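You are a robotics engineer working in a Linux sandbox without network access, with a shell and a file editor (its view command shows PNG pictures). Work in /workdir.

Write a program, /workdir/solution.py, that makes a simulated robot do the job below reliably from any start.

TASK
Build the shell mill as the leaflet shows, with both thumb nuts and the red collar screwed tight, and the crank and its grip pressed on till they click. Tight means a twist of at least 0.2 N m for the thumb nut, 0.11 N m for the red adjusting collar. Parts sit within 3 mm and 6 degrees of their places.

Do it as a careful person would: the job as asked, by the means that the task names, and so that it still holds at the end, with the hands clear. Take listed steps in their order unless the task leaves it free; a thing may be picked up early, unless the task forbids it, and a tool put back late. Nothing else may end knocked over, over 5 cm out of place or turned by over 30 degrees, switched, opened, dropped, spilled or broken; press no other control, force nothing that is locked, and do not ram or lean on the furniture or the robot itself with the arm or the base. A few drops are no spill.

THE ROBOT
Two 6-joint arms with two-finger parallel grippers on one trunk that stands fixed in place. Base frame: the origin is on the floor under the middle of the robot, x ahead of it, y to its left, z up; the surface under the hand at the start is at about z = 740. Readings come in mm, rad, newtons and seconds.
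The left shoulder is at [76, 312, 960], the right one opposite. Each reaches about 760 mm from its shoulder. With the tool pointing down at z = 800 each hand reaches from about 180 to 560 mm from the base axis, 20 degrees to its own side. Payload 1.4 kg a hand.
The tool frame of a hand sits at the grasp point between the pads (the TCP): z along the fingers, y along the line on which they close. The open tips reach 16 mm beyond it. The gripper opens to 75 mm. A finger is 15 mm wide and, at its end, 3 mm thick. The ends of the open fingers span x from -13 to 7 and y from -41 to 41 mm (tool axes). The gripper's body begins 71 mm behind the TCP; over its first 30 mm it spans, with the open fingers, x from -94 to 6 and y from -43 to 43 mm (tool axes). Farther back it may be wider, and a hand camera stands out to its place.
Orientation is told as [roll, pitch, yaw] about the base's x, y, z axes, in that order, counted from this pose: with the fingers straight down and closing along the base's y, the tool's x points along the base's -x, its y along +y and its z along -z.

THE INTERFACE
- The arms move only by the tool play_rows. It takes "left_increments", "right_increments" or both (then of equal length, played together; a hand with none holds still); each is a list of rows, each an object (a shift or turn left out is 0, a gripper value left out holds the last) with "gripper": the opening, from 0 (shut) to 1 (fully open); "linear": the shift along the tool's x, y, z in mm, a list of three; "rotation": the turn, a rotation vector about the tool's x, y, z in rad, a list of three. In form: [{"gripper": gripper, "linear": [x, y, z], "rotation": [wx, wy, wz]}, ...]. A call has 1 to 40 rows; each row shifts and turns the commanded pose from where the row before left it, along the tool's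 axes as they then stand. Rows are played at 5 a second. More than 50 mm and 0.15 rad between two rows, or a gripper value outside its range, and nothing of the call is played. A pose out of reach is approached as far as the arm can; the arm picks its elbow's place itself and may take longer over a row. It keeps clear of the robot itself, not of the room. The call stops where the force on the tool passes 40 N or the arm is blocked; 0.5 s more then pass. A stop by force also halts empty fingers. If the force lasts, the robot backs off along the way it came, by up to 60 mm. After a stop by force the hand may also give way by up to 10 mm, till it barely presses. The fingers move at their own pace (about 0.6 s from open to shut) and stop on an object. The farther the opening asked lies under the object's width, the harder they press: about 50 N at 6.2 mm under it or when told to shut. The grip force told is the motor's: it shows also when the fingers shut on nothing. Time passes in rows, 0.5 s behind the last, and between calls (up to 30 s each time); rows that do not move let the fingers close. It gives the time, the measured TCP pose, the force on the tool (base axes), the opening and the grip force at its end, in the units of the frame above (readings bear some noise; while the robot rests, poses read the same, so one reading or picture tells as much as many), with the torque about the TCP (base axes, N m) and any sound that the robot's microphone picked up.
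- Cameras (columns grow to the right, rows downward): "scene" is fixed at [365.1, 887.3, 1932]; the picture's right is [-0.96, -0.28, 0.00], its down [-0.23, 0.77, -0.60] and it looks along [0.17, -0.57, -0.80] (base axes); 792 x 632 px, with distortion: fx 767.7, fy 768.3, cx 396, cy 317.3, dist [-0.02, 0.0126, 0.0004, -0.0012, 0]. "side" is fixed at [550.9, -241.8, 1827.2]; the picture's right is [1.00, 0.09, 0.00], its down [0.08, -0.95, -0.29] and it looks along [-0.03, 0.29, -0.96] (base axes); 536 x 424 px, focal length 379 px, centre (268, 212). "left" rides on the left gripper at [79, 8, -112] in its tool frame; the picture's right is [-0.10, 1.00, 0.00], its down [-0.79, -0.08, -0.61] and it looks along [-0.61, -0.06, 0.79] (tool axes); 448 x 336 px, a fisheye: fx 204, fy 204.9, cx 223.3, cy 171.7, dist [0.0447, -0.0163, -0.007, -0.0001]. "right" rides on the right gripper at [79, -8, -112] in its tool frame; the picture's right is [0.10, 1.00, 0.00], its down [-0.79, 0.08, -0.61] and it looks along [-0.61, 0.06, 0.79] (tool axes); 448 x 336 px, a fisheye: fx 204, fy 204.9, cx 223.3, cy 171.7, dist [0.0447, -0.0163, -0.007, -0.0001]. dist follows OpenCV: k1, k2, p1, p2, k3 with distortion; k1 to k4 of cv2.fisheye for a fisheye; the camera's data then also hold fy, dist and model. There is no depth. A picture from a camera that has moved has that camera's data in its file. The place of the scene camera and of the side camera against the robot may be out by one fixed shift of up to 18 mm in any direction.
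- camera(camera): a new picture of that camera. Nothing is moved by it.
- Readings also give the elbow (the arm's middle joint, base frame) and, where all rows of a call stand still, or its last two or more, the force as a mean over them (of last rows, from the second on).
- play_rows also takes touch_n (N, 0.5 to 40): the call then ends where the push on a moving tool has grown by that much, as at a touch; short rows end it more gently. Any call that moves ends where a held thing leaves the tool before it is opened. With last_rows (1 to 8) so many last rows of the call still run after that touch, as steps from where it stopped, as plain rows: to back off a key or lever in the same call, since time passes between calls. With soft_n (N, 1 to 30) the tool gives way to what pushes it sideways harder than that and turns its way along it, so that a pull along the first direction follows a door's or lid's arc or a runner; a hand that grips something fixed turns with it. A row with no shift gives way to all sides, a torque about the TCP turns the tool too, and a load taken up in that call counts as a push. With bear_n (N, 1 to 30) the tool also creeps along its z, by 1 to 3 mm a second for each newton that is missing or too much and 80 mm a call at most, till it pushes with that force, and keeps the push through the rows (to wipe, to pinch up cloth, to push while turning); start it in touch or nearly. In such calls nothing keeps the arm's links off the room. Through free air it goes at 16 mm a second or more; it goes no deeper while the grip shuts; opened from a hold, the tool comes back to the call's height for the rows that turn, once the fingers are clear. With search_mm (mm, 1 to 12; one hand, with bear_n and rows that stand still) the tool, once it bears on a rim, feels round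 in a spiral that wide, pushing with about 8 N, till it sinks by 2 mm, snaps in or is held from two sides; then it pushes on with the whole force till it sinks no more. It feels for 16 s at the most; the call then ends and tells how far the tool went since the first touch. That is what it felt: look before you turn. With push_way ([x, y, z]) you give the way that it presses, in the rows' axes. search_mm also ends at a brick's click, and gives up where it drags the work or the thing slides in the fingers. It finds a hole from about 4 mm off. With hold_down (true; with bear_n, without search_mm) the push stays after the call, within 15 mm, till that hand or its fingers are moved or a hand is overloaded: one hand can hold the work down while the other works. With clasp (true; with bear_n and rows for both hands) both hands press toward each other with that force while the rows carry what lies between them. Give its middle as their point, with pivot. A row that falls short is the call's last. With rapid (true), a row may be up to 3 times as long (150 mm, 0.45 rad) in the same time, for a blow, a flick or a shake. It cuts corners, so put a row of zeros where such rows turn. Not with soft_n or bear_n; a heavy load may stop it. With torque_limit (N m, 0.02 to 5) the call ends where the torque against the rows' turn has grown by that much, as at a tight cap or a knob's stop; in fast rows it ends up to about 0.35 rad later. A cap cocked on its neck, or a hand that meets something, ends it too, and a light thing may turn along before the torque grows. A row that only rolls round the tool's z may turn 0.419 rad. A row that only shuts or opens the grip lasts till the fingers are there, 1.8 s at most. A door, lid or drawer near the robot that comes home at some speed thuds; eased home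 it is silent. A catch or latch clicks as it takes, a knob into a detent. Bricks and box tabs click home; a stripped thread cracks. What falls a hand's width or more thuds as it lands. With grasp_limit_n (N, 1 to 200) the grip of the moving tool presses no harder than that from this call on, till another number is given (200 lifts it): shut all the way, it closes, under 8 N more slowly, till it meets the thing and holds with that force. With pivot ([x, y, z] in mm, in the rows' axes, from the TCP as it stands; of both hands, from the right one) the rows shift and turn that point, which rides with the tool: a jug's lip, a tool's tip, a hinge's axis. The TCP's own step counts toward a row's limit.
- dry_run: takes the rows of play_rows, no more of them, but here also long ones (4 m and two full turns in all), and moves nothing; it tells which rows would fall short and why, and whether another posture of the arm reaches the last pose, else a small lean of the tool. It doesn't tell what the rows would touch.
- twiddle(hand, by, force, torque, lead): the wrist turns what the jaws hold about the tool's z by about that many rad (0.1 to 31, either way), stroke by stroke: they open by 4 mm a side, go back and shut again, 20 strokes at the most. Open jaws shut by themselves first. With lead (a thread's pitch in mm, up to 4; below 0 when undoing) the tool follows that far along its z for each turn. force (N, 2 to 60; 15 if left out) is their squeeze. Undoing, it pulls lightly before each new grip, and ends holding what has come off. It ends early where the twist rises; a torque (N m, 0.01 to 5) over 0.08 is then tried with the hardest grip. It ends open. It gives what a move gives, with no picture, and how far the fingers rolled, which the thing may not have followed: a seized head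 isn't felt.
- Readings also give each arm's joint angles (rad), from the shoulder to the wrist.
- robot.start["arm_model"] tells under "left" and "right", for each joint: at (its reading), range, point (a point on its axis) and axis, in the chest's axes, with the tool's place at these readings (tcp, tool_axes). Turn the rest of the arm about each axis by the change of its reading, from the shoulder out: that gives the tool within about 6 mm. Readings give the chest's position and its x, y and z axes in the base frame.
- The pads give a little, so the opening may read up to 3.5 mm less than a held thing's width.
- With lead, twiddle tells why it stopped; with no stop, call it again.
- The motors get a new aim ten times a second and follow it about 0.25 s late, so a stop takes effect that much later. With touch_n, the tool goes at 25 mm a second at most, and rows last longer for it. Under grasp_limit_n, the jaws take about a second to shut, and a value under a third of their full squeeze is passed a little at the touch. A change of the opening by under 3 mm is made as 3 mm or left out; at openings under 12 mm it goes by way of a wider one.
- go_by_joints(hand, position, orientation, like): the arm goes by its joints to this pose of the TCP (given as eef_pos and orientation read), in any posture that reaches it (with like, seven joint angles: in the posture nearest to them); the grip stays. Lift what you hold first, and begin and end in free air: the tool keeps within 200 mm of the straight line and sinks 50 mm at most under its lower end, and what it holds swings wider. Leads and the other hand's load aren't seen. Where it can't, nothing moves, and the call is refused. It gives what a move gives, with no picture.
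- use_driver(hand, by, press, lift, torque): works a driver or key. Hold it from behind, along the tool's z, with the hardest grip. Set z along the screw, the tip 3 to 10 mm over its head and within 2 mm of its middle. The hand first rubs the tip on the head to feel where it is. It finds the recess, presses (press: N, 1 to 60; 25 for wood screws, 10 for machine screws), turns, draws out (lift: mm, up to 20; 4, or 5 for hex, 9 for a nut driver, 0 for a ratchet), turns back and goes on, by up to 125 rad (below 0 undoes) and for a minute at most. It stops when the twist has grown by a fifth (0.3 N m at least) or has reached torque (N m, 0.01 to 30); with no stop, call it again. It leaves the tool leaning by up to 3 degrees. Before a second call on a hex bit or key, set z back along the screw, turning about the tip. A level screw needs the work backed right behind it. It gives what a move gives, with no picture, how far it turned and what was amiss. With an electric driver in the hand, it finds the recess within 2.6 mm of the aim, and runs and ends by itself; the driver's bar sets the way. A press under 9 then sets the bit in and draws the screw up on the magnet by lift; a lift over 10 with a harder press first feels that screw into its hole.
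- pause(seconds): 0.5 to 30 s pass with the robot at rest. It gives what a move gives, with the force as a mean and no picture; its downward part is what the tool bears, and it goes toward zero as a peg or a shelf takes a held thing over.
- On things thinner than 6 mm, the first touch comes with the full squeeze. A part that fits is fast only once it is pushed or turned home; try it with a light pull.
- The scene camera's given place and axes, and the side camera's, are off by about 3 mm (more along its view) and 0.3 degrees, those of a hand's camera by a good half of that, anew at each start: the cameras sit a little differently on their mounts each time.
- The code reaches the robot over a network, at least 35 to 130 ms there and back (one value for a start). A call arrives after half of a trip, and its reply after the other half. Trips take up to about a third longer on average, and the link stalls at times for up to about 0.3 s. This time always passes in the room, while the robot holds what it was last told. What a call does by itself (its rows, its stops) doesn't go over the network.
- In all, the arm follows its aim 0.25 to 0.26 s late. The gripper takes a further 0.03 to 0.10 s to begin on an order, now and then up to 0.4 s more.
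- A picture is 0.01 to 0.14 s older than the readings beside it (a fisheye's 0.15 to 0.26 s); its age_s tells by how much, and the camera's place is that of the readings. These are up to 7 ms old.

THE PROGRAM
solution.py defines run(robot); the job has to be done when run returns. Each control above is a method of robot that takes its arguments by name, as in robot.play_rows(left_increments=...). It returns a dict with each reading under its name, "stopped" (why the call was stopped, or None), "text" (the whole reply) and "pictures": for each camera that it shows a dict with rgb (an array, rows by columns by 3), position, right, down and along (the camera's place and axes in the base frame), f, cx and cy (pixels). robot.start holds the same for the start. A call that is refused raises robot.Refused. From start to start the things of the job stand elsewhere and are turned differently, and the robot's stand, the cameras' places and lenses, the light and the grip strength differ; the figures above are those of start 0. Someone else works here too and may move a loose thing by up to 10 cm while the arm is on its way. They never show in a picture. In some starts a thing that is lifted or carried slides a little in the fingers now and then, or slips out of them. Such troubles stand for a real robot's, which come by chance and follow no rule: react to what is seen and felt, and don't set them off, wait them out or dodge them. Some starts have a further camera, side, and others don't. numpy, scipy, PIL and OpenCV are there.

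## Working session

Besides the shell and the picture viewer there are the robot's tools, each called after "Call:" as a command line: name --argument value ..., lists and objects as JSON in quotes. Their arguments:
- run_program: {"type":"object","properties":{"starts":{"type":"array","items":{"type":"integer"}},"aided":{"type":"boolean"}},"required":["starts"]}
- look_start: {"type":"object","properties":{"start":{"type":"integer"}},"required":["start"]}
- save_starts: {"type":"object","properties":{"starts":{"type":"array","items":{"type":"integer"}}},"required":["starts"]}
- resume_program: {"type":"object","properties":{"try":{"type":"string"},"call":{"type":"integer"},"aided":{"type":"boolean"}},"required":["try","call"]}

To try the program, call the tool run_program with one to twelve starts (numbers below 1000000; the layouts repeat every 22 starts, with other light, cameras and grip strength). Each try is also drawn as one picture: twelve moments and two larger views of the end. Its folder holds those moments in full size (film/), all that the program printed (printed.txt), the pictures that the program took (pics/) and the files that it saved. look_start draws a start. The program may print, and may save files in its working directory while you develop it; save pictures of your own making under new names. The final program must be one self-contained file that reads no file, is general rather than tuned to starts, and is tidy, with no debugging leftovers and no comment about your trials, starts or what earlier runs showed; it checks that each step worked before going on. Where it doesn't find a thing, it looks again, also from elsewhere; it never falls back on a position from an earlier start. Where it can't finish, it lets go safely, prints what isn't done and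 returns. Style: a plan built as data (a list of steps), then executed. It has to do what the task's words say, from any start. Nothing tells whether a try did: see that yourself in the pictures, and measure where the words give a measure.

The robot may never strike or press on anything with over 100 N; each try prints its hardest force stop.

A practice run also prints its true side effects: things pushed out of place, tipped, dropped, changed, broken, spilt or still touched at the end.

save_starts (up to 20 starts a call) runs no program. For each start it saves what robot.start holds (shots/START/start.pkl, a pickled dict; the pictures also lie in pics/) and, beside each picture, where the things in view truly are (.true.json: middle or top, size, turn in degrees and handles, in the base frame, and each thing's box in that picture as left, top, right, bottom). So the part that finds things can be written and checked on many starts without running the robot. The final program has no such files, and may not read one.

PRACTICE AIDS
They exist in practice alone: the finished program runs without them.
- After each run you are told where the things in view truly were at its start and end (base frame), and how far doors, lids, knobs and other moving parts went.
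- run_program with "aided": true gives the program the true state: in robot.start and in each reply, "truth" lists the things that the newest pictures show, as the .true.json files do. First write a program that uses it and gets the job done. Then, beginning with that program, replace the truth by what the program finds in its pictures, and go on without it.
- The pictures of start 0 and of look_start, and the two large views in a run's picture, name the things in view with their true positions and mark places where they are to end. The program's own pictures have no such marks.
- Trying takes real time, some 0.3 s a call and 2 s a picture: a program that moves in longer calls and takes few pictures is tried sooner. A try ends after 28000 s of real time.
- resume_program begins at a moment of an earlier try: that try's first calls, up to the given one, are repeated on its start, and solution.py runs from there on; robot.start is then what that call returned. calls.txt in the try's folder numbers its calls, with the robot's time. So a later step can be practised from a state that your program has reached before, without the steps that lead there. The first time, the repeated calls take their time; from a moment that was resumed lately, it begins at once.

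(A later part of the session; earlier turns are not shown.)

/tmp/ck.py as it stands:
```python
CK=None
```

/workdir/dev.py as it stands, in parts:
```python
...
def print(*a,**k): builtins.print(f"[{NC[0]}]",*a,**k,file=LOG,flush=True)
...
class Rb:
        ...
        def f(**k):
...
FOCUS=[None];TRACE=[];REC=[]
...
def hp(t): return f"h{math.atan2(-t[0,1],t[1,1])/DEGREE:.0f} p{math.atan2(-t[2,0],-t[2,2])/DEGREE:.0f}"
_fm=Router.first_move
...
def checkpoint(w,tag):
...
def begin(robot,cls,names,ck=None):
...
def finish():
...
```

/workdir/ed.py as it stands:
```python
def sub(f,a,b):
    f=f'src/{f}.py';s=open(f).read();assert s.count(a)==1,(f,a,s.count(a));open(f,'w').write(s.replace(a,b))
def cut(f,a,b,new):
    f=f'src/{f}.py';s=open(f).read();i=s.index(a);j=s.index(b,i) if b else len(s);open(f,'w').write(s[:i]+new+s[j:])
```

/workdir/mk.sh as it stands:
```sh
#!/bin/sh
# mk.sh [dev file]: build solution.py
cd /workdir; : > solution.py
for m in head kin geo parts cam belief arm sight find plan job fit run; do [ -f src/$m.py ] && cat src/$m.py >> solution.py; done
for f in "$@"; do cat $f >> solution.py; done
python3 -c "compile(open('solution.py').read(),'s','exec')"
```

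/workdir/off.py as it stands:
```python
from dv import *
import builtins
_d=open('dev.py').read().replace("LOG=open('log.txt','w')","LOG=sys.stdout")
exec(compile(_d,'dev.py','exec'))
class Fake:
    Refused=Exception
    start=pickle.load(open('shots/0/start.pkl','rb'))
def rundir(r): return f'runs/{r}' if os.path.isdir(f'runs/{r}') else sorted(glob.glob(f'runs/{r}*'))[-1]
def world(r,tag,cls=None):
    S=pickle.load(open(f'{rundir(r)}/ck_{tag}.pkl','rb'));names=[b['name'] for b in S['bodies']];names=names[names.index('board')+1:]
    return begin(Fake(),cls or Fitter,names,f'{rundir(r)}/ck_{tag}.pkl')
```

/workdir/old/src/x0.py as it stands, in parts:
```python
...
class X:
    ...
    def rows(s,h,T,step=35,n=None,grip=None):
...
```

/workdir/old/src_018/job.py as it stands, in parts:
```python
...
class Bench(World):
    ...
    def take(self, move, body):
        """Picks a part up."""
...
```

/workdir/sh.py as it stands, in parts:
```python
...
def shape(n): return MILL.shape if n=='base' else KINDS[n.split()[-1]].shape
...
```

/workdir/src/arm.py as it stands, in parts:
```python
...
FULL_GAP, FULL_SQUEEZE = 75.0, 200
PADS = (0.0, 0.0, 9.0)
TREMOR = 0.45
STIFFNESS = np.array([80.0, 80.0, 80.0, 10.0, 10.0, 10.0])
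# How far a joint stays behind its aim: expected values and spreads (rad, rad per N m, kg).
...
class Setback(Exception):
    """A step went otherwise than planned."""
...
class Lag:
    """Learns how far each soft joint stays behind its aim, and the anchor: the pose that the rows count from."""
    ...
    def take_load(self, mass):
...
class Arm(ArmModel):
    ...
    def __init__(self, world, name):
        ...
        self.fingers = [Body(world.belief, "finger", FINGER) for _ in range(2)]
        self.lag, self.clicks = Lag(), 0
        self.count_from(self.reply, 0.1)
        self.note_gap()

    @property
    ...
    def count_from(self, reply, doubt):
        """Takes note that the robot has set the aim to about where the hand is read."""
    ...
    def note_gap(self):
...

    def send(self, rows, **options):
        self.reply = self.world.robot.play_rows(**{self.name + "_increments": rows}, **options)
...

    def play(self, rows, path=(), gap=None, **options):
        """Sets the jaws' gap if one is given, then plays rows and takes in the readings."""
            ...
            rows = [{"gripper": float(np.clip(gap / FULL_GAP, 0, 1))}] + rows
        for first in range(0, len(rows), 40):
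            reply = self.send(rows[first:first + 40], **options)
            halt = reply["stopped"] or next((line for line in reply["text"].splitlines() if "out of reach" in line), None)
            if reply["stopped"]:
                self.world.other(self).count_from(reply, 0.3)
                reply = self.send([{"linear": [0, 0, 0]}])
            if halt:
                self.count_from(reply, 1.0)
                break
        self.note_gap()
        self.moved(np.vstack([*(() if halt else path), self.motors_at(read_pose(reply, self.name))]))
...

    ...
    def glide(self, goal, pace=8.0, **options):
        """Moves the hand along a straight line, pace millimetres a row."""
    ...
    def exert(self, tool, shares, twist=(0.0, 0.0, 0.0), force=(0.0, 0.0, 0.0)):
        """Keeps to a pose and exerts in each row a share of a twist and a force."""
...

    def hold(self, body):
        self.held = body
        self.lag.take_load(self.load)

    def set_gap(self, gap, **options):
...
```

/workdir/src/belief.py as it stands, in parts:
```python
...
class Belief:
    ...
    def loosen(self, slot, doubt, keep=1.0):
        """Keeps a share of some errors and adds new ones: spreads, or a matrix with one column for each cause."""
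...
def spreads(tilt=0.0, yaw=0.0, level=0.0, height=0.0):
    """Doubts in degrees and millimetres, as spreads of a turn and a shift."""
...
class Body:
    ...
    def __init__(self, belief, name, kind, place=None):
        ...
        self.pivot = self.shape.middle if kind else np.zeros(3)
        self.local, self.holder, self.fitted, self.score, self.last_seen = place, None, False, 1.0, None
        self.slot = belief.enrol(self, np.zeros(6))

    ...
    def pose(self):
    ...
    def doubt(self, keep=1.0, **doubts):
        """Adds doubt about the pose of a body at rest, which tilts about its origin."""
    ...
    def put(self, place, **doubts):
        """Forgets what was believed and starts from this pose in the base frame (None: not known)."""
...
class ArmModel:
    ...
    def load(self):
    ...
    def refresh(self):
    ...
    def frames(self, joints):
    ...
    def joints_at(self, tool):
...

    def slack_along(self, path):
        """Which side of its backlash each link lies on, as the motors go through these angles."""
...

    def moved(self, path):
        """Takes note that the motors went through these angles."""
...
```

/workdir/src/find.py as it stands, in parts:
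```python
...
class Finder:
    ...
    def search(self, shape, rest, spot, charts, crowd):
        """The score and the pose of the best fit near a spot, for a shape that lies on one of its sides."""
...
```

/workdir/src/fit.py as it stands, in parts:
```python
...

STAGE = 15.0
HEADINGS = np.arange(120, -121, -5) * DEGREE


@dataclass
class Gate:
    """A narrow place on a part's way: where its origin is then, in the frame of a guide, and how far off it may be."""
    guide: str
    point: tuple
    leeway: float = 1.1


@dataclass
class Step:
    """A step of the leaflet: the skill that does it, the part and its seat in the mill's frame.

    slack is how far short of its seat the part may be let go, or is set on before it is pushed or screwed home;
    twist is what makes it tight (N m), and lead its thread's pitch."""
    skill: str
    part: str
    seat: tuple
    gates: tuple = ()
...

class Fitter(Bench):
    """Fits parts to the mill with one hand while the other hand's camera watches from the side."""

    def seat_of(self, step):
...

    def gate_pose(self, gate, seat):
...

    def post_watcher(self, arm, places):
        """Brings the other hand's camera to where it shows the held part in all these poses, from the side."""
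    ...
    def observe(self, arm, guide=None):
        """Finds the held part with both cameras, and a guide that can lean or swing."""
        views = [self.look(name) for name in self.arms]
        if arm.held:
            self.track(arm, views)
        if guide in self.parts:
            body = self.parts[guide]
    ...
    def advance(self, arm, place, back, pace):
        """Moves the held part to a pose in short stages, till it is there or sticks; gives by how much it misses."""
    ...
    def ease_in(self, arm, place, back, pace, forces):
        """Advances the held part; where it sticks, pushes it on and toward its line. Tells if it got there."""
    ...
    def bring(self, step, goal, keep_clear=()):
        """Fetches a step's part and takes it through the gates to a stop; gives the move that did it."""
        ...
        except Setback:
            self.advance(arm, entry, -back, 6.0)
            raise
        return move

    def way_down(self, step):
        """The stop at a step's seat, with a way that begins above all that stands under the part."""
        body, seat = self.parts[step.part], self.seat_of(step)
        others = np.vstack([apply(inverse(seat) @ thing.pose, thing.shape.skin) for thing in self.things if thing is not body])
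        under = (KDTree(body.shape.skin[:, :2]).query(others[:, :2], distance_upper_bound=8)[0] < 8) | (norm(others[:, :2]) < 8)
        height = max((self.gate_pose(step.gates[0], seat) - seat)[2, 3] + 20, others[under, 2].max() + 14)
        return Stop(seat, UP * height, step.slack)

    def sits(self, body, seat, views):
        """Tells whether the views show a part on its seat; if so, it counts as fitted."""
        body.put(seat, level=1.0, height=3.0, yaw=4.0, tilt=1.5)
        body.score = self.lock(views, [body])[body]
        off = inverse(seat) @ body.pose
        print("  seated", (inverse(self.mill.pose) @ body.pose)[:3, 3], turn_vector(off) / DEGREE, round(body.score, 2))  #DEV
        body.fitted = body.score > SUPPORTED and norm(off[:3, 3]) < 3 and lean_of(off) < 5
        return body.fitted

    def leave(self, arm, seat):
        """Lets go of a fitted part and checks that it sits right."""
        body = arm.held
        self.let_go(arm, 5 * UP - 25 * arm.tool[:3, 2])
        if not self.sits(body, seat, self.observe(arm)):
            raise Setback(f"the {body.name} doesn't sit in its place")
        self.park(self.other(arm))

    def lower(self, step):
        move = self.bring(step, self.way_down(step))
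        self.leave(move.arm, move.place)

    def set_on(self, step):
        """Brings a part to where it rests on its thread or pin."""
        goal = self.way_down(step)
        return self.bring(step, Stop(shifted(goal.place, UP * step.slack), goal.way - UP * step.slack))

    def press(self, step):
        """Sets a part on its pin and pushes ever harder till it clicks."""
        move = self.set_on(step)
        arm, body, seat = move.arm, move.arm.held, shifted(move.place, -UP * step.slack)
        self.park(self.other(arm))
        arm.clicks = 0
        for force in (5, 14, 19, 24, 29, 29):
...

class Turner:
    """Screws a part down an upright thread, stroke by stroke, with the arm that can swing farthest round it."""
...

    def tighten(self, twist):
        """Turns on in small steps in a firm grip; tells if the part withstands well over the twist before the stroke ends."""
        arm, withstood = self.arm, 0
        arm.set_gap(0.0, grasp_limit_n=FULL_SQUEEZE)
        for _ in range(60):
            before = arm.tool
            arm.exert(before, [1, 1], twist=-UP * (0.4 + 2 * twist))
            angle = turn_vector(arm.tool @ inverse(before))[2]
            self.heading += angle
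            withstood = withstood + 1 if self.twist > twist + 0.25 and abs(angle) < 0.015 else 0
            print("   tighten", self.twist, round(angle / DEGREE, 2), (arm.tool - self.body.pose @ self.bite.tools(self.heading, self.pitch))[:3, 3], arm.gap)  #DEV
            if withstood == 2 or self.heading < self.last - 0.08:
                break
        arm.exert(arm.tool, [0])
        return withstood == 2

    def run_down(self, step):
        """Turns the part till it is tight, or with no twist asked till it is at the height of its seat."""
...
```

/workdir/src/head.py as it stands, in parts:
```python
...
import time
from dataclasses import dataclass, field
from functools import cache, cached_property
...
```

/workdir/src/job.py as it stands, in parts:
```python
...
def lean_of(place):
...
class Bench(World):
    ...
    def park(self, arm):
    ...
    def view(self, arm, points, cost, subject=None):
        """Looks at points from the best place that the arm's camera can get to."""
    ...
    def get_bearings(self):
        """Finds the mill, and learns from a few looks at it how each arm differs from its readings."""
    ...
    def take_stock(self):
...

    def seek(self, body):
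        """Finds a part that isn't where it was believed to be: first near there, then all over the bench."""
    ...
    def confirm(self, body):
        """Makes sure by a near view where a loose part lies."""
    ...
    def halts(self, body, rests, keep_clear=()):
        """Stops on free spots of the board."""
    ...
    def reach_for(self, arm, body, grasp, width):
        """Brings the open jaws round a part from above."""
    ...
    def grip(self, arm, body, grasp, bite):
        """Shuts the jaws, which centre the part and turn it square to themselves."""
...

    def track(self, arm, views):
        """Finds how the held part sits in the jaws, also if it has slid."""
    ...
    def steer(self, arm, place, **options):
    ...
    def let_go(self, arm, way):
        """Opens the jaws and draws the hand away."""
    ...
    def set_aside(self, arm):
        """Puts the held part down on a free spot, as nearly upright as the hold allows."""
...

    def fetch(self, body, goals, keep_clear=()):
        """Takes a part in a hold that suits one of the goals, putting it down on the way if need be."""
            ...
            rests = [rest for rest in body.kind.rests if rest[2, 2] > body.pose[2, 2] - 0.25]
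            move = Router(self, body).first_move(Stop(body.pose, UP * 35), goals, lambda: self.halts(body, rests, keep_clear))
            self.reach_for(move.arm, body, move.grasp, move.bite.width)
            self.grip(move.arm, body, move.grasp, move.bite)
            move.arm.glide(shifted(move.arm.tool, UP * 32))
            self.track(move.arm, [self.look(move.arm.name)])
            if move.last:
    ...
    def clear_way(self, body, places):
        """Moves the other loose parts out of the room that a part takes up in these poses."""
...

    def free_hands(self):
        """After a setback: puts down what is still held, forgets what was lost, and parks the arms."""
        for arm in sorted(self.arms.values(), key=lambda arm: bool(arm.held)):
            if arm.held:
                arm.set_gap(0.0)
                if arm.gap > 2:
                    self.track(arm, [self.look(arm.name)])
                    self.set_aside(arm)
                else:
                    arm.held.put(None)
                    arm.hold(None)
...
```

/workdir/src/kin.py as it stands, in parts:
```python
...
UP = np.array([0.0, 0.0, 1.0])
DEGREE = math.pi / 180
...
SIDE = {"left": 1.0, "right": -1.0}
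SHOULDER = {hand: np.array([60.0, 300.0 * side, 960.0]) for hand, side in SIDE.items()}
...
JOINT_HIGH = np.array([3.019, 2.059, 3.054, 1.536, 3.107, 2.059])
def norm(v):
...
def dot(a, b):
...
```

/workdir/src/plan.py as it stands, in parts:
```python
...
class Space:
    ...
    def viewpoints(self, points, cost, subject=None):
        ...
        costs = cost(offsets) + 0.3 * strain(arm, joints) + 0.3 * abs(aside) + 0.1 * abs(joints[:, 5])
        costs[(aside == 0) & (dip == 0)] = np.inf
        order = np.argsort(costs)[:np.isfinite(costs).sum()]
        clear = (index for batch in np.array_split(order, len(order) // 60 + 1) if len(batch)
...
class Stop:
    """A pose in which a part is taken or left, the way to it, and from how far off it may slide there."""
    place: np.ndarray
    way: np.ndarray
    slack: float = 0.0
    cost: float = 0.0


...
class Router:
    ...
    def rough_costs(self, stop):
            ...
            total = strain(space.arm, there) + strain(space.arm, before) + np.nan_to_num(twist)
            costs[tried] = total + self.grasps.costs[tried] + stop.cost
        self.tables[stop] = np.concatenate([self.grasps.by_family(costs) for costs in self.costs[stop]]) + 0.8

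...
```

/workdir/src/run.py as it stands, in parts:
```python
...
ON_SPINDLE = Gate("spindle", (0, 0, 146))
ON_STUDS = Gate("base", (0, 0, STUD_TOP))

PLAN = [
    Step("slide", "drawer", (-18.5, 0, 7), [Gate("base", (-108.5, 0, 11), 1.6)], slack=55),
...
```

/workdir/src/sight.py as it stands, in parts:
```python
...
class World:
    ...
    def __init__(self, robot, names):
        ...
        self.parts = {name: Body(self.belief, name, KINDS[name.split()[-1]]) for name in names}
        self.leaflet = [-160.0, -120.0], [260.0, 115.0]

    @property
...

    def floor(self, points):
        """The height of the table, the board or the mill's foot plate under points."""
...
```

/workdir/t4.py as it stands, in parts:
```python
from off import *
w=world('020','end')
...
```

```bash
cd /workdir && python3 - <<'E'
from ed import *
cut('arm','    def send(self','    def play(self','')
cut('arm','        for first in range(0, len(rows), 40):','        self.note_gap()\n        self.moved(np.vstack','''        for first in range(0, len(rows), 40):
            reply = self.reply = self.world.robot.play_rows(**{self.name + "_increments": rows[first:first + 40]}, **options)
            self.clicks += bool(re.search("heard.*(snap|click)", reply["text"]))
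            halt = reply["stopped"] or next((line for line in reply["text"].splitlines() if "out of reach" in line), None)
            if halt:
                self.count_from(reply, 2.5)
                if reply["stopped"]:
                    self.world.other(self).count_from(reply, 0.3)
                break
''')
sub('arm','''    def hold(self, body):''','''    def might(self, joints):
        """How hard the hand can push down (N) before the arm counts as blocked or the wrist's aim meets its end."""
        points, axes, tool = self.frames(joints)
        levers = np.cross(tool[..., None, :3, 3] - points, axes)[..., 2]
        give = 1e-3 * levers / STIFFNESS
        spare = (JOINT_HIGH + self.error["offset"] - joints)[..., 3]
        return np.minimum(LONGEST_LEAD / dot(levers, give), spare / np.maximum(give[..., 3], 1e-6))

    def hold(self, body):''')
sub('arm','TREMOR = 0.45\n','TREMOR, LONGEST_LEAD = 0.45, 235.0\n')
sub('belief','''    def slack_along(self, path):''','''    def unsettle(self, about):
        """Allows for a small slide of the board, and a small turn of it about a point."""
        causes = {name: np.zeros((len(values), 3)) for name, values in self.error.items()}
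        causes["offset"][0, 2] = -0.005 * SIDE[self.name]
        causes["stand"][:] = np.column_stack([*np.eye(3)[:2], np.cross(0.005 * UP, SHOULDER[self.name] - about)])
        self.belief.loosen(self.slot, np.vstack(list(causes.values())))

    def slack_along(self, path):''')
sub('belief','''        self.local, self.holder, self.fitted, self.score, self.last_seen = place, None, False, 1.0, None
''','''        self.local, self.holder, self.score, self.last_seen = place, None, 1.0, None
        self.fitted = self.clicked = False
''')
sub('plan','''    """A pose in which a part is taken or left, the way to it, and from how far off it may slide there."""
    place: np.ndarray
    way: np.ndarray
    slack: float = 0.0
    cost: float = 0.0
''','''    """A pose in which a part is taken or left, the way to it, from how far off it may slide there, and the push it needs."""
    place: np.ndarray
    way: np.ndarray
    slack: float = 0.0
    push: float = 0.0
    cost: float = 0.0
''')
sub('plan','''            costs[tried] = total + self.grasps.costs[tried] + stop.cost
''','''            if stop.push:
                total += np.fmax(stop.push - space.arm.might(there), 0)
            costs[tried] = total + self.grasps.costs[tried] + stop.cost + self.world.whims(len(tried))
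''')
sub('plan','''        costs[(aside == 0) & (dip == 0)] = np.inf
''','''        costs = np.where((aside == 0) & (dip == 0), np.inf, costs + self.world.whims(len(costs)))
''')
sub('sight','''        self.leaflet = [-160.0, -120.0], [260.0, 115.0]
''','''        self.leaflet, self.setbacks = ([-160.0, -120.0], [260.0, 115.0]), 0
''')
sub('sight','''    def floor(self, points):''','''    def whims(self, count):
        """Random costs that grow with each setback, so that a new attempt goes another way."""
        return self.random.normal(size=count) * 0.5 * min(self.setbacks, 4) if self.setbacks else 0.0

    def floor(self, points):''')
sub('job','''            move = Router(self, body).first_move(Stop(body.pose, UP * 35), goals, lambda: self.halts(body, rests, keep_clear))
            self.reach_for(move.arm, body, move.grasp, move.bite.width)
            self.grip(move.arm, body, move.grasp, move.bite)
            move.arm.glide(shifted(move.arm.tool, UP * 32))
''','''            start = Stop(body.pose, UP * max(32.0, self.headroom(body, body.pose)))
            move = Router(self, body).first_move(start, goals, lambda: self.halts(body, rests, keep_clear))
            self.take(body, move)
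            move.arm.glide(shifted(move.arm.tool, start.way))
''')
sub('job','''    def track(self, arm, views):''','''    def take(self, body, move):
        self.reach_for(move.arm, body, move.grasp, move.bite.width)
        self.grip(move.arm, body, move.grasp, move.bite)

    def track(self, arm, views):''')
sub('job','''    def fetch(self, body, goals''','''    def headroom(self, body, place):
        """How far a part has to rise from a pose to be clear of all that stands under it or reaches through it."""
        others = np.vstack([apply(thing.pose, thing.shape.skin) for thing in self.things if thing is not body])
        own = apply(place, [body.pivot, *body.shape.skin])
        under = KDTree(own[:, :2]).query(others[:, :2], distance_upper_bound=8)[0] < 8
        return others[under, 2].max(initial=0.0) + 14 - own[:, 2].min()

    def fetch(self, body, goals''')
cut('fit','@dataclass\nclass Step','class Fitter','''@dataclass
class Step:
    """A step of the leaflet: the skill that does it, the part, and its seat in the mill's frame.

    slack is how far short of its seat the part may be let go, travel how far it is pushed or screwed after it is
    set on, lead its thread's pitch, and twist what makes it tight (N m)."""
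    skill: str
    part: str
    seat: tuple
    gates: tuple
    slack: float = 0.0
    travel: float = 0.0
    lead: float = 0.0
    twist: float = 0.0


''')
cut('fit','    def way_down(self','class Turner','''    def way_down(self, step):
        """The stop where a step's part comes to rest, with a way that begins above all that stands under it."""
        rest = shifted(self.seat_of(step), UP * step.travel)
        height = max((self.gate_pose(step.gates[0], rest) - rest)[2, 3] + 20, self.headroom(self.parts[step.part], rest))
        return Stop(rest, UP * height, step.slack)

    def check_seat(self, body, seat, views, travel=0.0):
        """Makes sure that the views show a part on its seat, or up to travel above it; then it counts as fitted."""
        body.score = self.lock(views, [body])[body]
        off = inverse(seat) @ body.pose
        print("  seated", (inverse(self.mill.pose) @ body.pose)[:3, 3], turn_vector(off) / DEGREE, round(body.score, 2))  #DEV
        body.fitted = norm(off[:3, 3] - UP * np.clip(off[2, 3], 0, travel)) < 3 and lean_of(off) < 5 + travel / 2
        if body.score < SUPPORTED or not body.fitted:
            body.put(None)
            raise Setback(f"the {body.name} doesn't sit in its place")

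    def leave(self, arm, rest, travel=0.0):
        """Lets go of a part and checks that it comes to rest as it should, up to travel above its seat."""
        body = arm.held
        try:
            self.let_go(arm, 5 * UP - 25 * arm.tool[:3, 2])
        finally:
            body.put(None)
        views = self.observe(arm)
        body.put(rest, level=1.0, height=3.0, yaw=4.0, tilt=1.5)
        self.check_seat(body, shifted(rest, -UP * travel), views, travel)
        self.park(self.other(arm))

    def find_on_mill(self, step):
        """Looks for a part on its seat and on its way there; it stays unknown if it isn't seen."""
        body, seat = self.parts[step.part], self.seat_of(step)
        way = (self.gate_pose(step.gates[0], seat) - seat)[:3, 3]
        places = shifted(seat, np.outer(np.arange(0, norm(way) + 4, 3), unit(way)))
        points, views = apply(places, [body.pivot])[:, 0], []
        for arm in self.arms.values():
            arm.set_gap(0.0)
            views += [self.view(arm, points, lambda offsets: norm(offsets) / 90 + 4 * abs(unit(offsets)[:, 2] - rise))
                      for rise in (0.7, 0.3)]
        fits = [refine(views, body.shape, place, self.things, spreads(tilt=4, yaw=6, level=2, height=2)) for place in places]
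        print("  on mill", np.array([support for _, support in fits]))  #DEV
        place, body.score = max(fits, key=lambda fit: fit[1])
        if body.score > 0.33:
            body.put(place, level=1.0, height=1.0, yaw=3.0, tilt=2.0)
            body.fitted = sits(place, seat, step.travel)
            print("  found", (inverse(self.mill.pose) @ place)[:3, 3], turn_vector(inverse(seat) @ place) / DEGREE, body.fitted)  #DEV

    def recover(self, step):
        """After a setback: frees the hands, and looks on the mill for a part that was last seen there."""
        self.free_hands()
        body = self.parts[step.part]
        if not body.known and body.last_seen is not None and norm((body.last_seen - self.seat_of(step)[:3, 3])[:2]) < 60:
            self.find_on_mill(step)

    def lower(self, step):
        """Brings a part down to where it rests."""
        if not self.parts[step.part].fitted:
            move = self.bring(step, self.way_down(step))
            self.leave(move.arm, move.place, step.travel)

    def swing_of(self, body):
        """How far the crank or its grip is swung round the spindle from where it belongs."""
        x, y, _ = apply(inverse(self.mill.pose) @ body.pose, 2 * body.pivot)
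        return math.atan2(x, -y)

    def true_up(self, arm):
        """Swings the held crank or grip round the spindle to where it belongs."""
        goal = arm.tool
        for _ in range(5):
            self.track(arm, [self.look(arm.name)])
            swing = self.swing_of(arm.held)
            print("  swing", round(swing / DEGREE, 1), (inverse(self.mill.pose) @ arm.held.pose)[:3, 3])  #DEV
            if abs(swing) < 0.014:
                break
            goal = turned(goal, -UP * np.clip(swing, -0.15, 0.15), self.mill.pose[:3, 3])
            arm.glide(goal, pace=3.0, free=False)

    def press(self, step):
        """Sets a part on its pin, takes it in the firmest hold and pushes ever harder till it clicks."""
        self.lower(step)
        body, seat = self.parts[step.part], self.seat_of(step)
        stop = Stop(body.pose, UP * 30, push=HARDEST_PUSH)
        move = Router(self, body).first_move(stop, [stop], list)
        self.take(body, move)
        arm = move.arm
        try:
            self.true_up(arm)
            arm.clicks, might = 0, min(HARDEST_PUSH, arm.might(arm.joints))
            for force in (14, min(24, might), might, might, might + 4, might + 8):
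                if not body.clicked:
                    ramp = np.linspace(1 / force, 1, 2 + int(force / (7 if force <= might else 15)))
                    with suppress(Setback):
                        arm.exert(arm.tool, [*ramp, *ramp[::-1], ramp[0]], force=-force * UP)
                    body.clicked = arm.clicks > 0
                    print("  press", force, body.clicked, (body.pose - seat)[:3, 3], turn_vector(body.pose @ inverse(seat)) / DEGREE)  #DEV
                    self.true_up(arm)
        finally:
            self.leave(arm, seat if body.clicked else shifted(seat, UP * step.travel))
        if not body.clicked:
            raise Setback(f"the {body.name} doesn't click home")
        if abs(self.swing_of(body)) > 0.033:
            raise Setback(f"the {body.name} has swung aside")

    def slide(self, step):
        """Sets the drawer into its opening, then takes it by the knob and slides it home."""
        body, seat, back = self.parts[step.part], self.seat_of(step), -self.mill.pose[:3, 0]
        rest, gate = shifted(seat, back * step.travel), self.gate_pose(step.gates[0], seat)
        goal = Stop(shifted(rest, UP * (gate - rest)[2, 3]), back * ((gate - rest)[:3, 3] @ back + 16), slack=1.0)
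        if not body.known or norm(np.cross((body.pose - seat)[:3, 3], back)) > 5:
            swept = self.clear_way(body, shifted(goal.place, np.outer([0, 0.5, 1], goal.way)))
            arm = self.bring(step, goal, [swept]).arm
            self.steer(arm, shifted(rest, -UP), pace=2.0, free=False)
            self.let_go(arm, UP * 35)
            body.put(rest, level=2.0, yaw=2.0, tilt=0.3, height=0.3)
            self.park(self.other(arm))
        self.confirm(body)
        move = Router(self, body).first_move(Stop(body.pose, UP * 35), [Stop(seat, back * step.travel)], list)
        self.take(body, move)
        try:
            move.arm.lag.take_load(0.0)
            self.ease_in(move.arm, shifted(seat, -8 * back), back, 5.0, [4.0])
            self.steer(move.arm, shifted(body.pose, -back), free=False)
        finally:
            self.leave(move.arm, seat)

    def screw(self, step):
        """Sets a part on its thread and runs it down; if the step names a twist, also tightens it."""
        self.lower(step)
        body, seat = self.parts[step.part], self.seat_of(step)
        turner = Turner(self, body, seat)
        turner.run_down(step)
        turner.arm.glide(shifted(turner.arm.tool, 5 * UP - 25 * turner.arm.tool[:3, 2]), gap=turner.bite.width + SPARE_GAP)
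        body.doubt(level=1.0, height=2.0, tilt=1.0)
        self.check_seat(body, seat, [self.look(turner.arm.name)])


''')
sub('fit','''        off = inverse(seat) @ body.pose
        print("  seated", (inverse(self.mill.pose) @ body.pose)[:3, 3], turn_vector(off) / DEGREE, round(body.score, 2))  #DEV
        body.fitted = norm(off[:3, 3] - UP * np.clip(off[2, 3], 0, travel)) < 3 and lean_of(off) < 5 + travel / 2
        if body.score < SUPPORTED or not body.fitted:
''','''        print("  seated", (inverse(self.mill.pose) @ body.pose)[:3, 3], turn_vector(inverse(seat) @ body.pose) / DEGREE, round(body.score, 2))  #DEV
        body.fitted = body.score > SUPPORTED and sits(body.pose, seat, travel)
        if not body.fitted:
''')
sub('fit','''class Fitter(Bench):''','''def sits(place, seat, travel):
    """Tells whether a pose is that of a seat, or lies up to travel above it."""
    off = inverse(seat) @ place
    return norm(off[:3, 3] - UP * np.clip(off[2, 3], 0, travel)) < 3 and lean_of(off) < (8 if travel else 5)


class Fitter(Bench):''')
sub('fit','STAGE = 15.0\n','STAGE, HARDEST_PUSH = 15.0, 34.0\n')
cut('fit','    def tighten(self','    def run_down','''    def tighten(self, twist):
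        """Twists ever harder in a firm grip; tells if the part withstands well over the twist before the stroke ends."""
        arm, wish, felt = self.arm, twist + 0.21, [0.0]
        arm.set_gap(0.0, grasp_limit_n=FULL_SQUEEZE)
        start, effort, angle = arm.tool, 1.8 * wish, 0.0
        while min(felt[-2:]) < wish and len(felt) < 16 and self.heading + angle > self.last - 0.12:
            arm.exert(turned(start, UP * angle, self.seat[:3, 3]), [1, 1], twist=-UP * effort)
            before, angle = angle, turn_vector(arm.tool @ inverse(start))[2]
            felt.append(self.twist)
            print("   tighten", round(effort, 2), self.twist, round(angle / DEGREE, 1), arm.gap, arm.reply[arm.name + "_wrist_force"])  #DEV
            if abs(angle - before) < 0.035:
                effort = np.clip(effort + 1.2 * (wish + 0.06 - self.twist), effort, 4 * wish)
        self.heading += angle
        arm.exert(turned(start, UP * angle, self.seat[:3, 3]), [0])
        return min(felt[-2:]) >= wish

''')
sub('head','from dataclasses','from contextlib import suppress\nfrom dataclasses')
cut('run','PLAN = [',None,'''LEFT_STUD, RIGHT_STUD = (Gate("base", (0, side * STUD_Y, STUD_TOP)) for side in (1, -1))
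ATTEMPTS = 5

PLAN = [
    Step("slide", "drawer", (-18.5, 0, 7.5), [Gate("base", (-107, 0, 12.5), 1.4)], travel=55),
    Step("lower", "foot", (0, 0, 58), [Gate("base", (0, 0, 68))], slack=6),
    Step("lower", "spindle", SPINDLE_SEAT, [Gate("foot", (0, 0, 20), 1.5)], slack=3),
    Step("lower", "sweeper", (0, 0, 82), [ON_SPINDLE], slack=50),
    Step("lower", "cone", (0, 0, 94), [ON_SPINDLE], slack=50),
    Step("lower", "worm", (0, 0, 118), [ON_SPINDLE], slack=50),
    Step("lower", "housing", (0, 0, 68), [ON_STUDS], slack=50),
    Step("lower", "ring", (0, 0, 94), [Gate("housing", (0, 0, 32), 1.5)], slack=10),
    Step("lower", "hopper", (0, 0, 120), [Gate("base", (0, 0, STUD_TOP - 29))], slack=10),
    Step("lower", "guard", (0, 0, 143.5), [ON_SPINDLE], slack=30),
    Step("lower", "bridge", (0, 0, 160), [Gate("spindle", (0, 0, 146), 3.0), ON_STUDS], slack=10),
    Step("lower", "top", (0, 0, 166), [ON_SPINDLE, Gate("bridge", (0, 0, 20))], slack=6),
    Step("screw", "left nut", (0, STUD_Y, 170), [LEFT_STUD], travel=8, lead=1.25),
    Step("screw", "right nut", (0, -STUD_Y, 170), [RIGHT_STUD], travel=8, lead=1.25, twist=0.2),
    Step("screw", "left nut", (0, STUD_Y, 170), [LEFT_STUD], travel=8, lead=1.25, twist=0.2),
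    Step("screw", "collar", (0, 0, 172), [Gate("bridge", (0, 0, 29))], travel=4.5, lead=1.75, twist=0.11),
    Step("press", "crank", (0, 0, 196.5), [Gate("collar", (0, 0, 35))], travel=2.5),
    Step("lower", "brush", (*CUP, 8), [Gate("base", (*CUP, 29))], slack=6),
    Step("press", "grip", (0, -73.5, 202), [Gate("crank", (0, -73.5, 22))], travel=3),
]


def persevere(fitter, action, remedy):
    """Tries an action, and after each setback a remedy and then the action again; tells if it worked."""
    for fitter.setbacks in range(ATTEMPTS):
        try:
            if fitter.setbacks:
                remedy()
            action()
            return True
        except (Setback, ValueError, fitter.robot.Refused) as trouble:
            print("Setback:", trouble)
            trouble_log(fitter)  #DEV
    return False


def run(robot):
    fitter, left = Fitter(robot, dict.fromkeys(step.part for step in PLAN)), list(PLAN)
    if persevere(fitter, fitter.prepare, lambda: None):
        while left and persevere(fitter, lambda: fitter.perform(left[0]), lambda: fitter.recover(left[0])):
            left.pop(0)
        persevere(fitter, fitter.free_hands, lambda: None)
    print("Not done: " + ", ".join(f"{step.skill} the {step.part}" for step in left) if left else "The mill is built.")
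''')
sub('run','''ON_STUDS = Gate("base", (0, 0, STUD_TOP))

''','''ON_STUDS = Gate("base", (0, 0, STUD_TOP))
''')
sub('fit','''    def lower(self, step):''','''    def perform(self, step):
        getattr(self, step.skill)(step)
        if step.travel:
            self.unsettle()

    def lower(self, step):''')
sub('fit','''        self.free_hands()
        body = self.parts[step.part]
''','''        self.unsettle()
        self.free_hands()
        body = self.parts[step.part]
''')
sub('job','''    def seek(self, body):''','''    def prepare(self):
        self.get_bearings()
        self.take_stock()

    def unsettle(self):
        for arm in self.arms.values():
            arm.unsettle(self.mill.middle)

    def seek(self, body):''')
E
grep -n "def put" -A6 src/belief.py
```

```text
107:    def put(self, place, **doubts):
108-        """Forgets what was believed and starts from this pose in the base frame (None: not known)."""
109-        self.last_seen = self.middle if self.known else self.last_seen
110-        self.local, self.holder = place, None
111-        self.doubt(keep=0.0, **doubts)
112-
113-    def hand_to(self, holder):
```

```bash
cd /workdir && python3 - <<'E'
from ed import *
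sub('arm','''        if halt:
            raise Setback(halt)
''','''        if self.held and self.gap < 0.7 * self.holding_gap:
            halt = f"the {self.held.name} has slipped out of the jaws"
            self.held.put(None)
            self.hold(None)
            self.set_gap(self.holding_gap + 5)
        if halt:
            raise Setback(halt)
''')
sub('arm','''        self.held = body
''','''        self.held, self.holding_gap = body, self.gap
''')
sub('arm','self.lag, self.clicks = Lag(), 0','self.lag, self.clicks, self.holding_gap = Lag(), 0, 0.0')
sub('belief','''        self.local, self.holder = place, None
        self.doubt(keep''','''        self.local, self.holder, self.fitted = place, None, self.fitted and place is not None
        self.doubt(keep''')
cut('job','    def free_hands',None,'''    def free_hands(self):
        """Puts down what is still held and parks the arms."""
        for arm in sorted(self.arms.values(), key=lambda arm: (bool(arm.held), arm.gap)):
            if arm.held:
                self.track(arm, [self.look(arm.name)])
                self.set_aside(arm)
            elif arm.gap > 2:
                arm.set_gap(arm.gap + SPARE_GAP / 2)
            self.park(arm)
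''')
sub('fit','''            self.advance(arm, entry, -back, 6.0)
''','''            if arm.held:
                self.advance(arm, entry, -back, 6.0)
''')
cut('fit','    def true_up(self','    def slide(self','''    def true_up(self, arm):
        """Swings the held crank or grip round the spindle to where it belongs."""
        self.post_watcher(arm, arm.held.pose[None])
        goal = arm.tool
        for _ in range(5):
            self.observe(arm)
            swing = self.swing_of(arm.held)
            print("  swing", round(swing / DEGREE, 1), (inverse(self.mill.pose) @ arm.held.pose)[:3, 3])  #DEV
            if abs(swing) < 0.015:
                break
            goal = turned(goal, -UP * np.clip(swing, -0.15, 0.15), self.mill.pose[:3, 3])
            arm.glide(goal, pace=3.0, free=False)

    def push_home(self, arm):
        """Pushes the held part down in ever harder pulses till it clicks."""
        body, might, arm.clicks = arm.held, min(HARDEST_PUSH, arm.might(arm.joints)), 0
        for force in (14, min(24, might), might, might, might + 4, might + 8):
            if arm.held and not body.clicked:
                ramp = np.linspace(1 / force, 1, 2 + int(force / (7 if force <= might else 15)))
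                with suppress(Setback):
                    arm.exert(arm.tool, [*ramp, *ramp[::-1], 0], force=-force * UP)
                body.clicked = arm.clicks > 0
                print("  press", force, body.clicked, arm.held and (inverse(self.mill.pose) @ body.pose)[:3, 3])  #DEV

    def press(self, step):
        """Sets a part on its pin, takes it in the firmest hold and pushes it home."""
        self.lower(step)
        body, seat = self.parts[step.part], self.seat_of(step)
        stop = Stop(body.pose, UP * 30, push=HARDEST_PUSH)
        move = Router(self, body).first_move(stop, [stop], list)
        with self.holding(body, move, seat):
            self.push_home(move.arm)
            if not (body.clicked and move.arm.held):
                raise Setback(f"the {body.name} doesn't click home")
            self.true_up(move.arm)
        if abs(self.swing_of(body)) > 0.033:
            raise Setback(f"the {body.name} has swung aside")

''')
sub('fit','''        self.take(body, move)
        try:
            move.arm.lag.take_load(0.0)
            self.ease_in(move.arm, shifted(seat, -8 * back), back, 5.0, [4.0])
            self.steer(move.arm, shifted(body.pose, -back), free=False)
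        finally:
            self.leave(move.arm, seat)
''','''        with self.holding(body, move, seat):
            self.ease_in(move.arm, shifted(seat, -8 * back), back, 5.0, [4.0])
            self.steer(move.arm, shifted(body.pose, -back), free=False)
''')
sub('fit','''    def find_on_mill(self, step):''','''    @contextmanager
    def holding(self, body, move, seat):
        """Holds a part that the mill bears, and whatever happens leaves it there."""
        self.take(body, move)
        move.arm.lag.take_load(0.0)
        try:
            yield
        finally:
            if move.arm.held:
                self.leave(move.arm, seat)

    def find_on_mill(self, step):''')
sub('head','import suppress','import contextmanager, suppress')
E
cat > exp6.py <<'E'
NAMES=[k for k in KINDS if k!='nut']+['left nut','right nut']
class Cap(Exception): pass
def trouble_log(w):
    import sys
    print('   at',' '.join(f'{f.name}' for f in traceback.extract_tb(sys.exc_info()[2])[2:]))
    checkpoint(w,f'f{NC[0]}')
    if max(a.reply['t'] for a in w.arms.values())>CAP: raise Cap()
def run(robot):
    w=begin(robot,Fitter,NAMES,CK)
    try:
        if CK or persevere(w,w.prepare,lambda:None):
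            for i in STEPS:
                s=PLAN[i];FOCUS[0]=s.part;checkpoint(w,str(i))
                if not persevere(w,lambda:w.perform(s),lambda:w.recover(s)):
                    print('GAVE UP',s.part)
                    if not persevere(w,w.free_hands,lambda:None) or s.part not in('drawer','brush','guard','sweeper','worm'): break
            persevere(w,w.free_hands,lambda:None)
    except Exception: print('CRASH',traceback.format_exc()[-900:])
    checkpoint(w,'end');finish()
E
cat > go.sh <<'E'
#!/bin/sh
# go.sh exp.py "steps" cap [run tag]: dev build, optionally resuming from a checkpoint
cd /workdir
if [ -n "$4" ]; then d=runs/$4; echo "CK='/workdir/$d/ck_$5.pkl'" > /tmp/ck.py; python3 -c "import pickle;print('$d call',pickle.load(open('$d/ck_$5.pkl','rb'))['call'])"; else echo "CK=None" > /tmp/ck.py; fi
echo "STEPS=$2;CAP=$3" >> /tmp/ck.py
./mk.sh dev.py /tmp/ck.py $1
E
cat > t9.py <<'E'
from off import *
w=world('026_start0','16')
for nm,i in (('crank',16),('grip',18)):
    b=w.parts[nm];b.put(w.seat_of(PLAN[i]));b.fitted=True
S={h:a.error['stand'].copy() for h,a in w.arms.items()}
for dx,dy in ((0,50),(0,0),(0,-50),(0,-100),(0,-150),(-50,-50),(20,-50)):
  for h,a in w.arms.items(): a.error['stand'][:]=S[h]-[dx,dy,0];a.refresh()
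  for nm,i in (('crank',16),('grip',18)):
    b=w.parts[nm];stop=Stop(b.pose,UP*30,push=HARDEST_PUSH)
    R=Router(w,b);m=_fm(R,stop,[stop],list);print('>',dx,dy,nm,m.arm.name,hp(b.pose@m.grasp),m.arm.might(m.arm.joints_at(b.pose@m.grasp)))
E
sed -i 's/^from off import \*/from off import *\nfrom off import _fm/' t9.py; python3 t9.py | grep '>'
```

```text
[1150] > 0 50 crank left h-30 p40 34.751234417445616
[1150] > 0 50 grip right h90 p65 33.490306466354006
[1150] > 0 0 crank left h-80 p60 34.20559966695258
[1150] > 0 0 grip right h30 p40 34.8466863393187
[1150] > 0 -50 crank right h30 p40 34.00060943410697
[1150] > 0 -50 grip right h20 p40 36.466917515438276
[1150] > 0 -100 crank right h30 p40 35.66650196425874
[1150] > 0 -100 grip right h20 p45 34.33285106068437
[1150] > 0 -150 crank right h30 p45 34.09257195606142
[1150] > 0 -150 grip right h10 p35 43.21202874000723
[1150] > -50 -50 crank right h30 p40 36.91560134724709
[1150] > -50 -50 grip right h30 p30 49.11937439802024
[1150] > 20 -50 crank right h-20 p60 32.52082072874718
[1150] > 20 -50 grip right h20 p40 35.20781388510372
```

```bash
cd /workdir && ls && wc -l src/*.py && cat go.sh mk.sh lg.sh
```

```text
dev.py
dv.py
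ed.py
exp1.py
exp2.py
exp3.py
exp4.py
exp5.py
exp6.py
f0.py
f1.py
f2.py
f3.py
f4.py
f4.sh
f5.py
f6.py
f7.py
go.sh
lg.sh
mk.sh
mont.py
off.py
old
pics
plot.py
runs
sh.py
shots
solution.py
src
start0
t1.py
t2.py
t3.py
t4.py
t5.py
t6.py
t7.py
t8.py
t9.py
tr.py
v
   185 src/arm.py
   222 src/belief.py
   114 src/cam.py
   221 src/find.py
   362 src/fit.py
   162 src/geo.py
    17 src/head.py
   303 src/job.py
   120 src/kin.py
   138 src/parts.py
   305 src/plan.py
    54 src/run.py
   254 src/sight.py
  2457 total
#!/bin/sh
# go.sh exp.py "steps" cap [run tag]: dev build, optionally resuming from a checkpoint
cd /workdir
if [ -n "$4" ]; then d=runs/$4; echo "CK='/workdir/$d/ck_$5.pkl'" > /tmp/ck.py; python3 -c "import pickle;print('$d call',pickle.load(open('$d/ck_$5.pkl','rb'))['call'])"; else echo "CK=None" > /tmp/ck.py; fi
echo "STEPS=$2;CAP=$3" >> /tmp/ck.py
./mk.sh dev.py /tmp/ck.py $1
#!/bin/sh
# mk.sh [dev file]: build solution.py
cd /workdir; : > solution.py
for m in head kin geo parts cam belief arm sight find plan job fit run; do [ -f src/$m.py ] && cat src/$m.py >> solution.py; done
for f in "$@"; do cat $f >> solution.py; done
python3 -c "compile(open('solution.py').read(),'s','exec')"
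cd /workdir; date +%T; cat $(ls -d runs/$1*|tail -1)/log.txt
```

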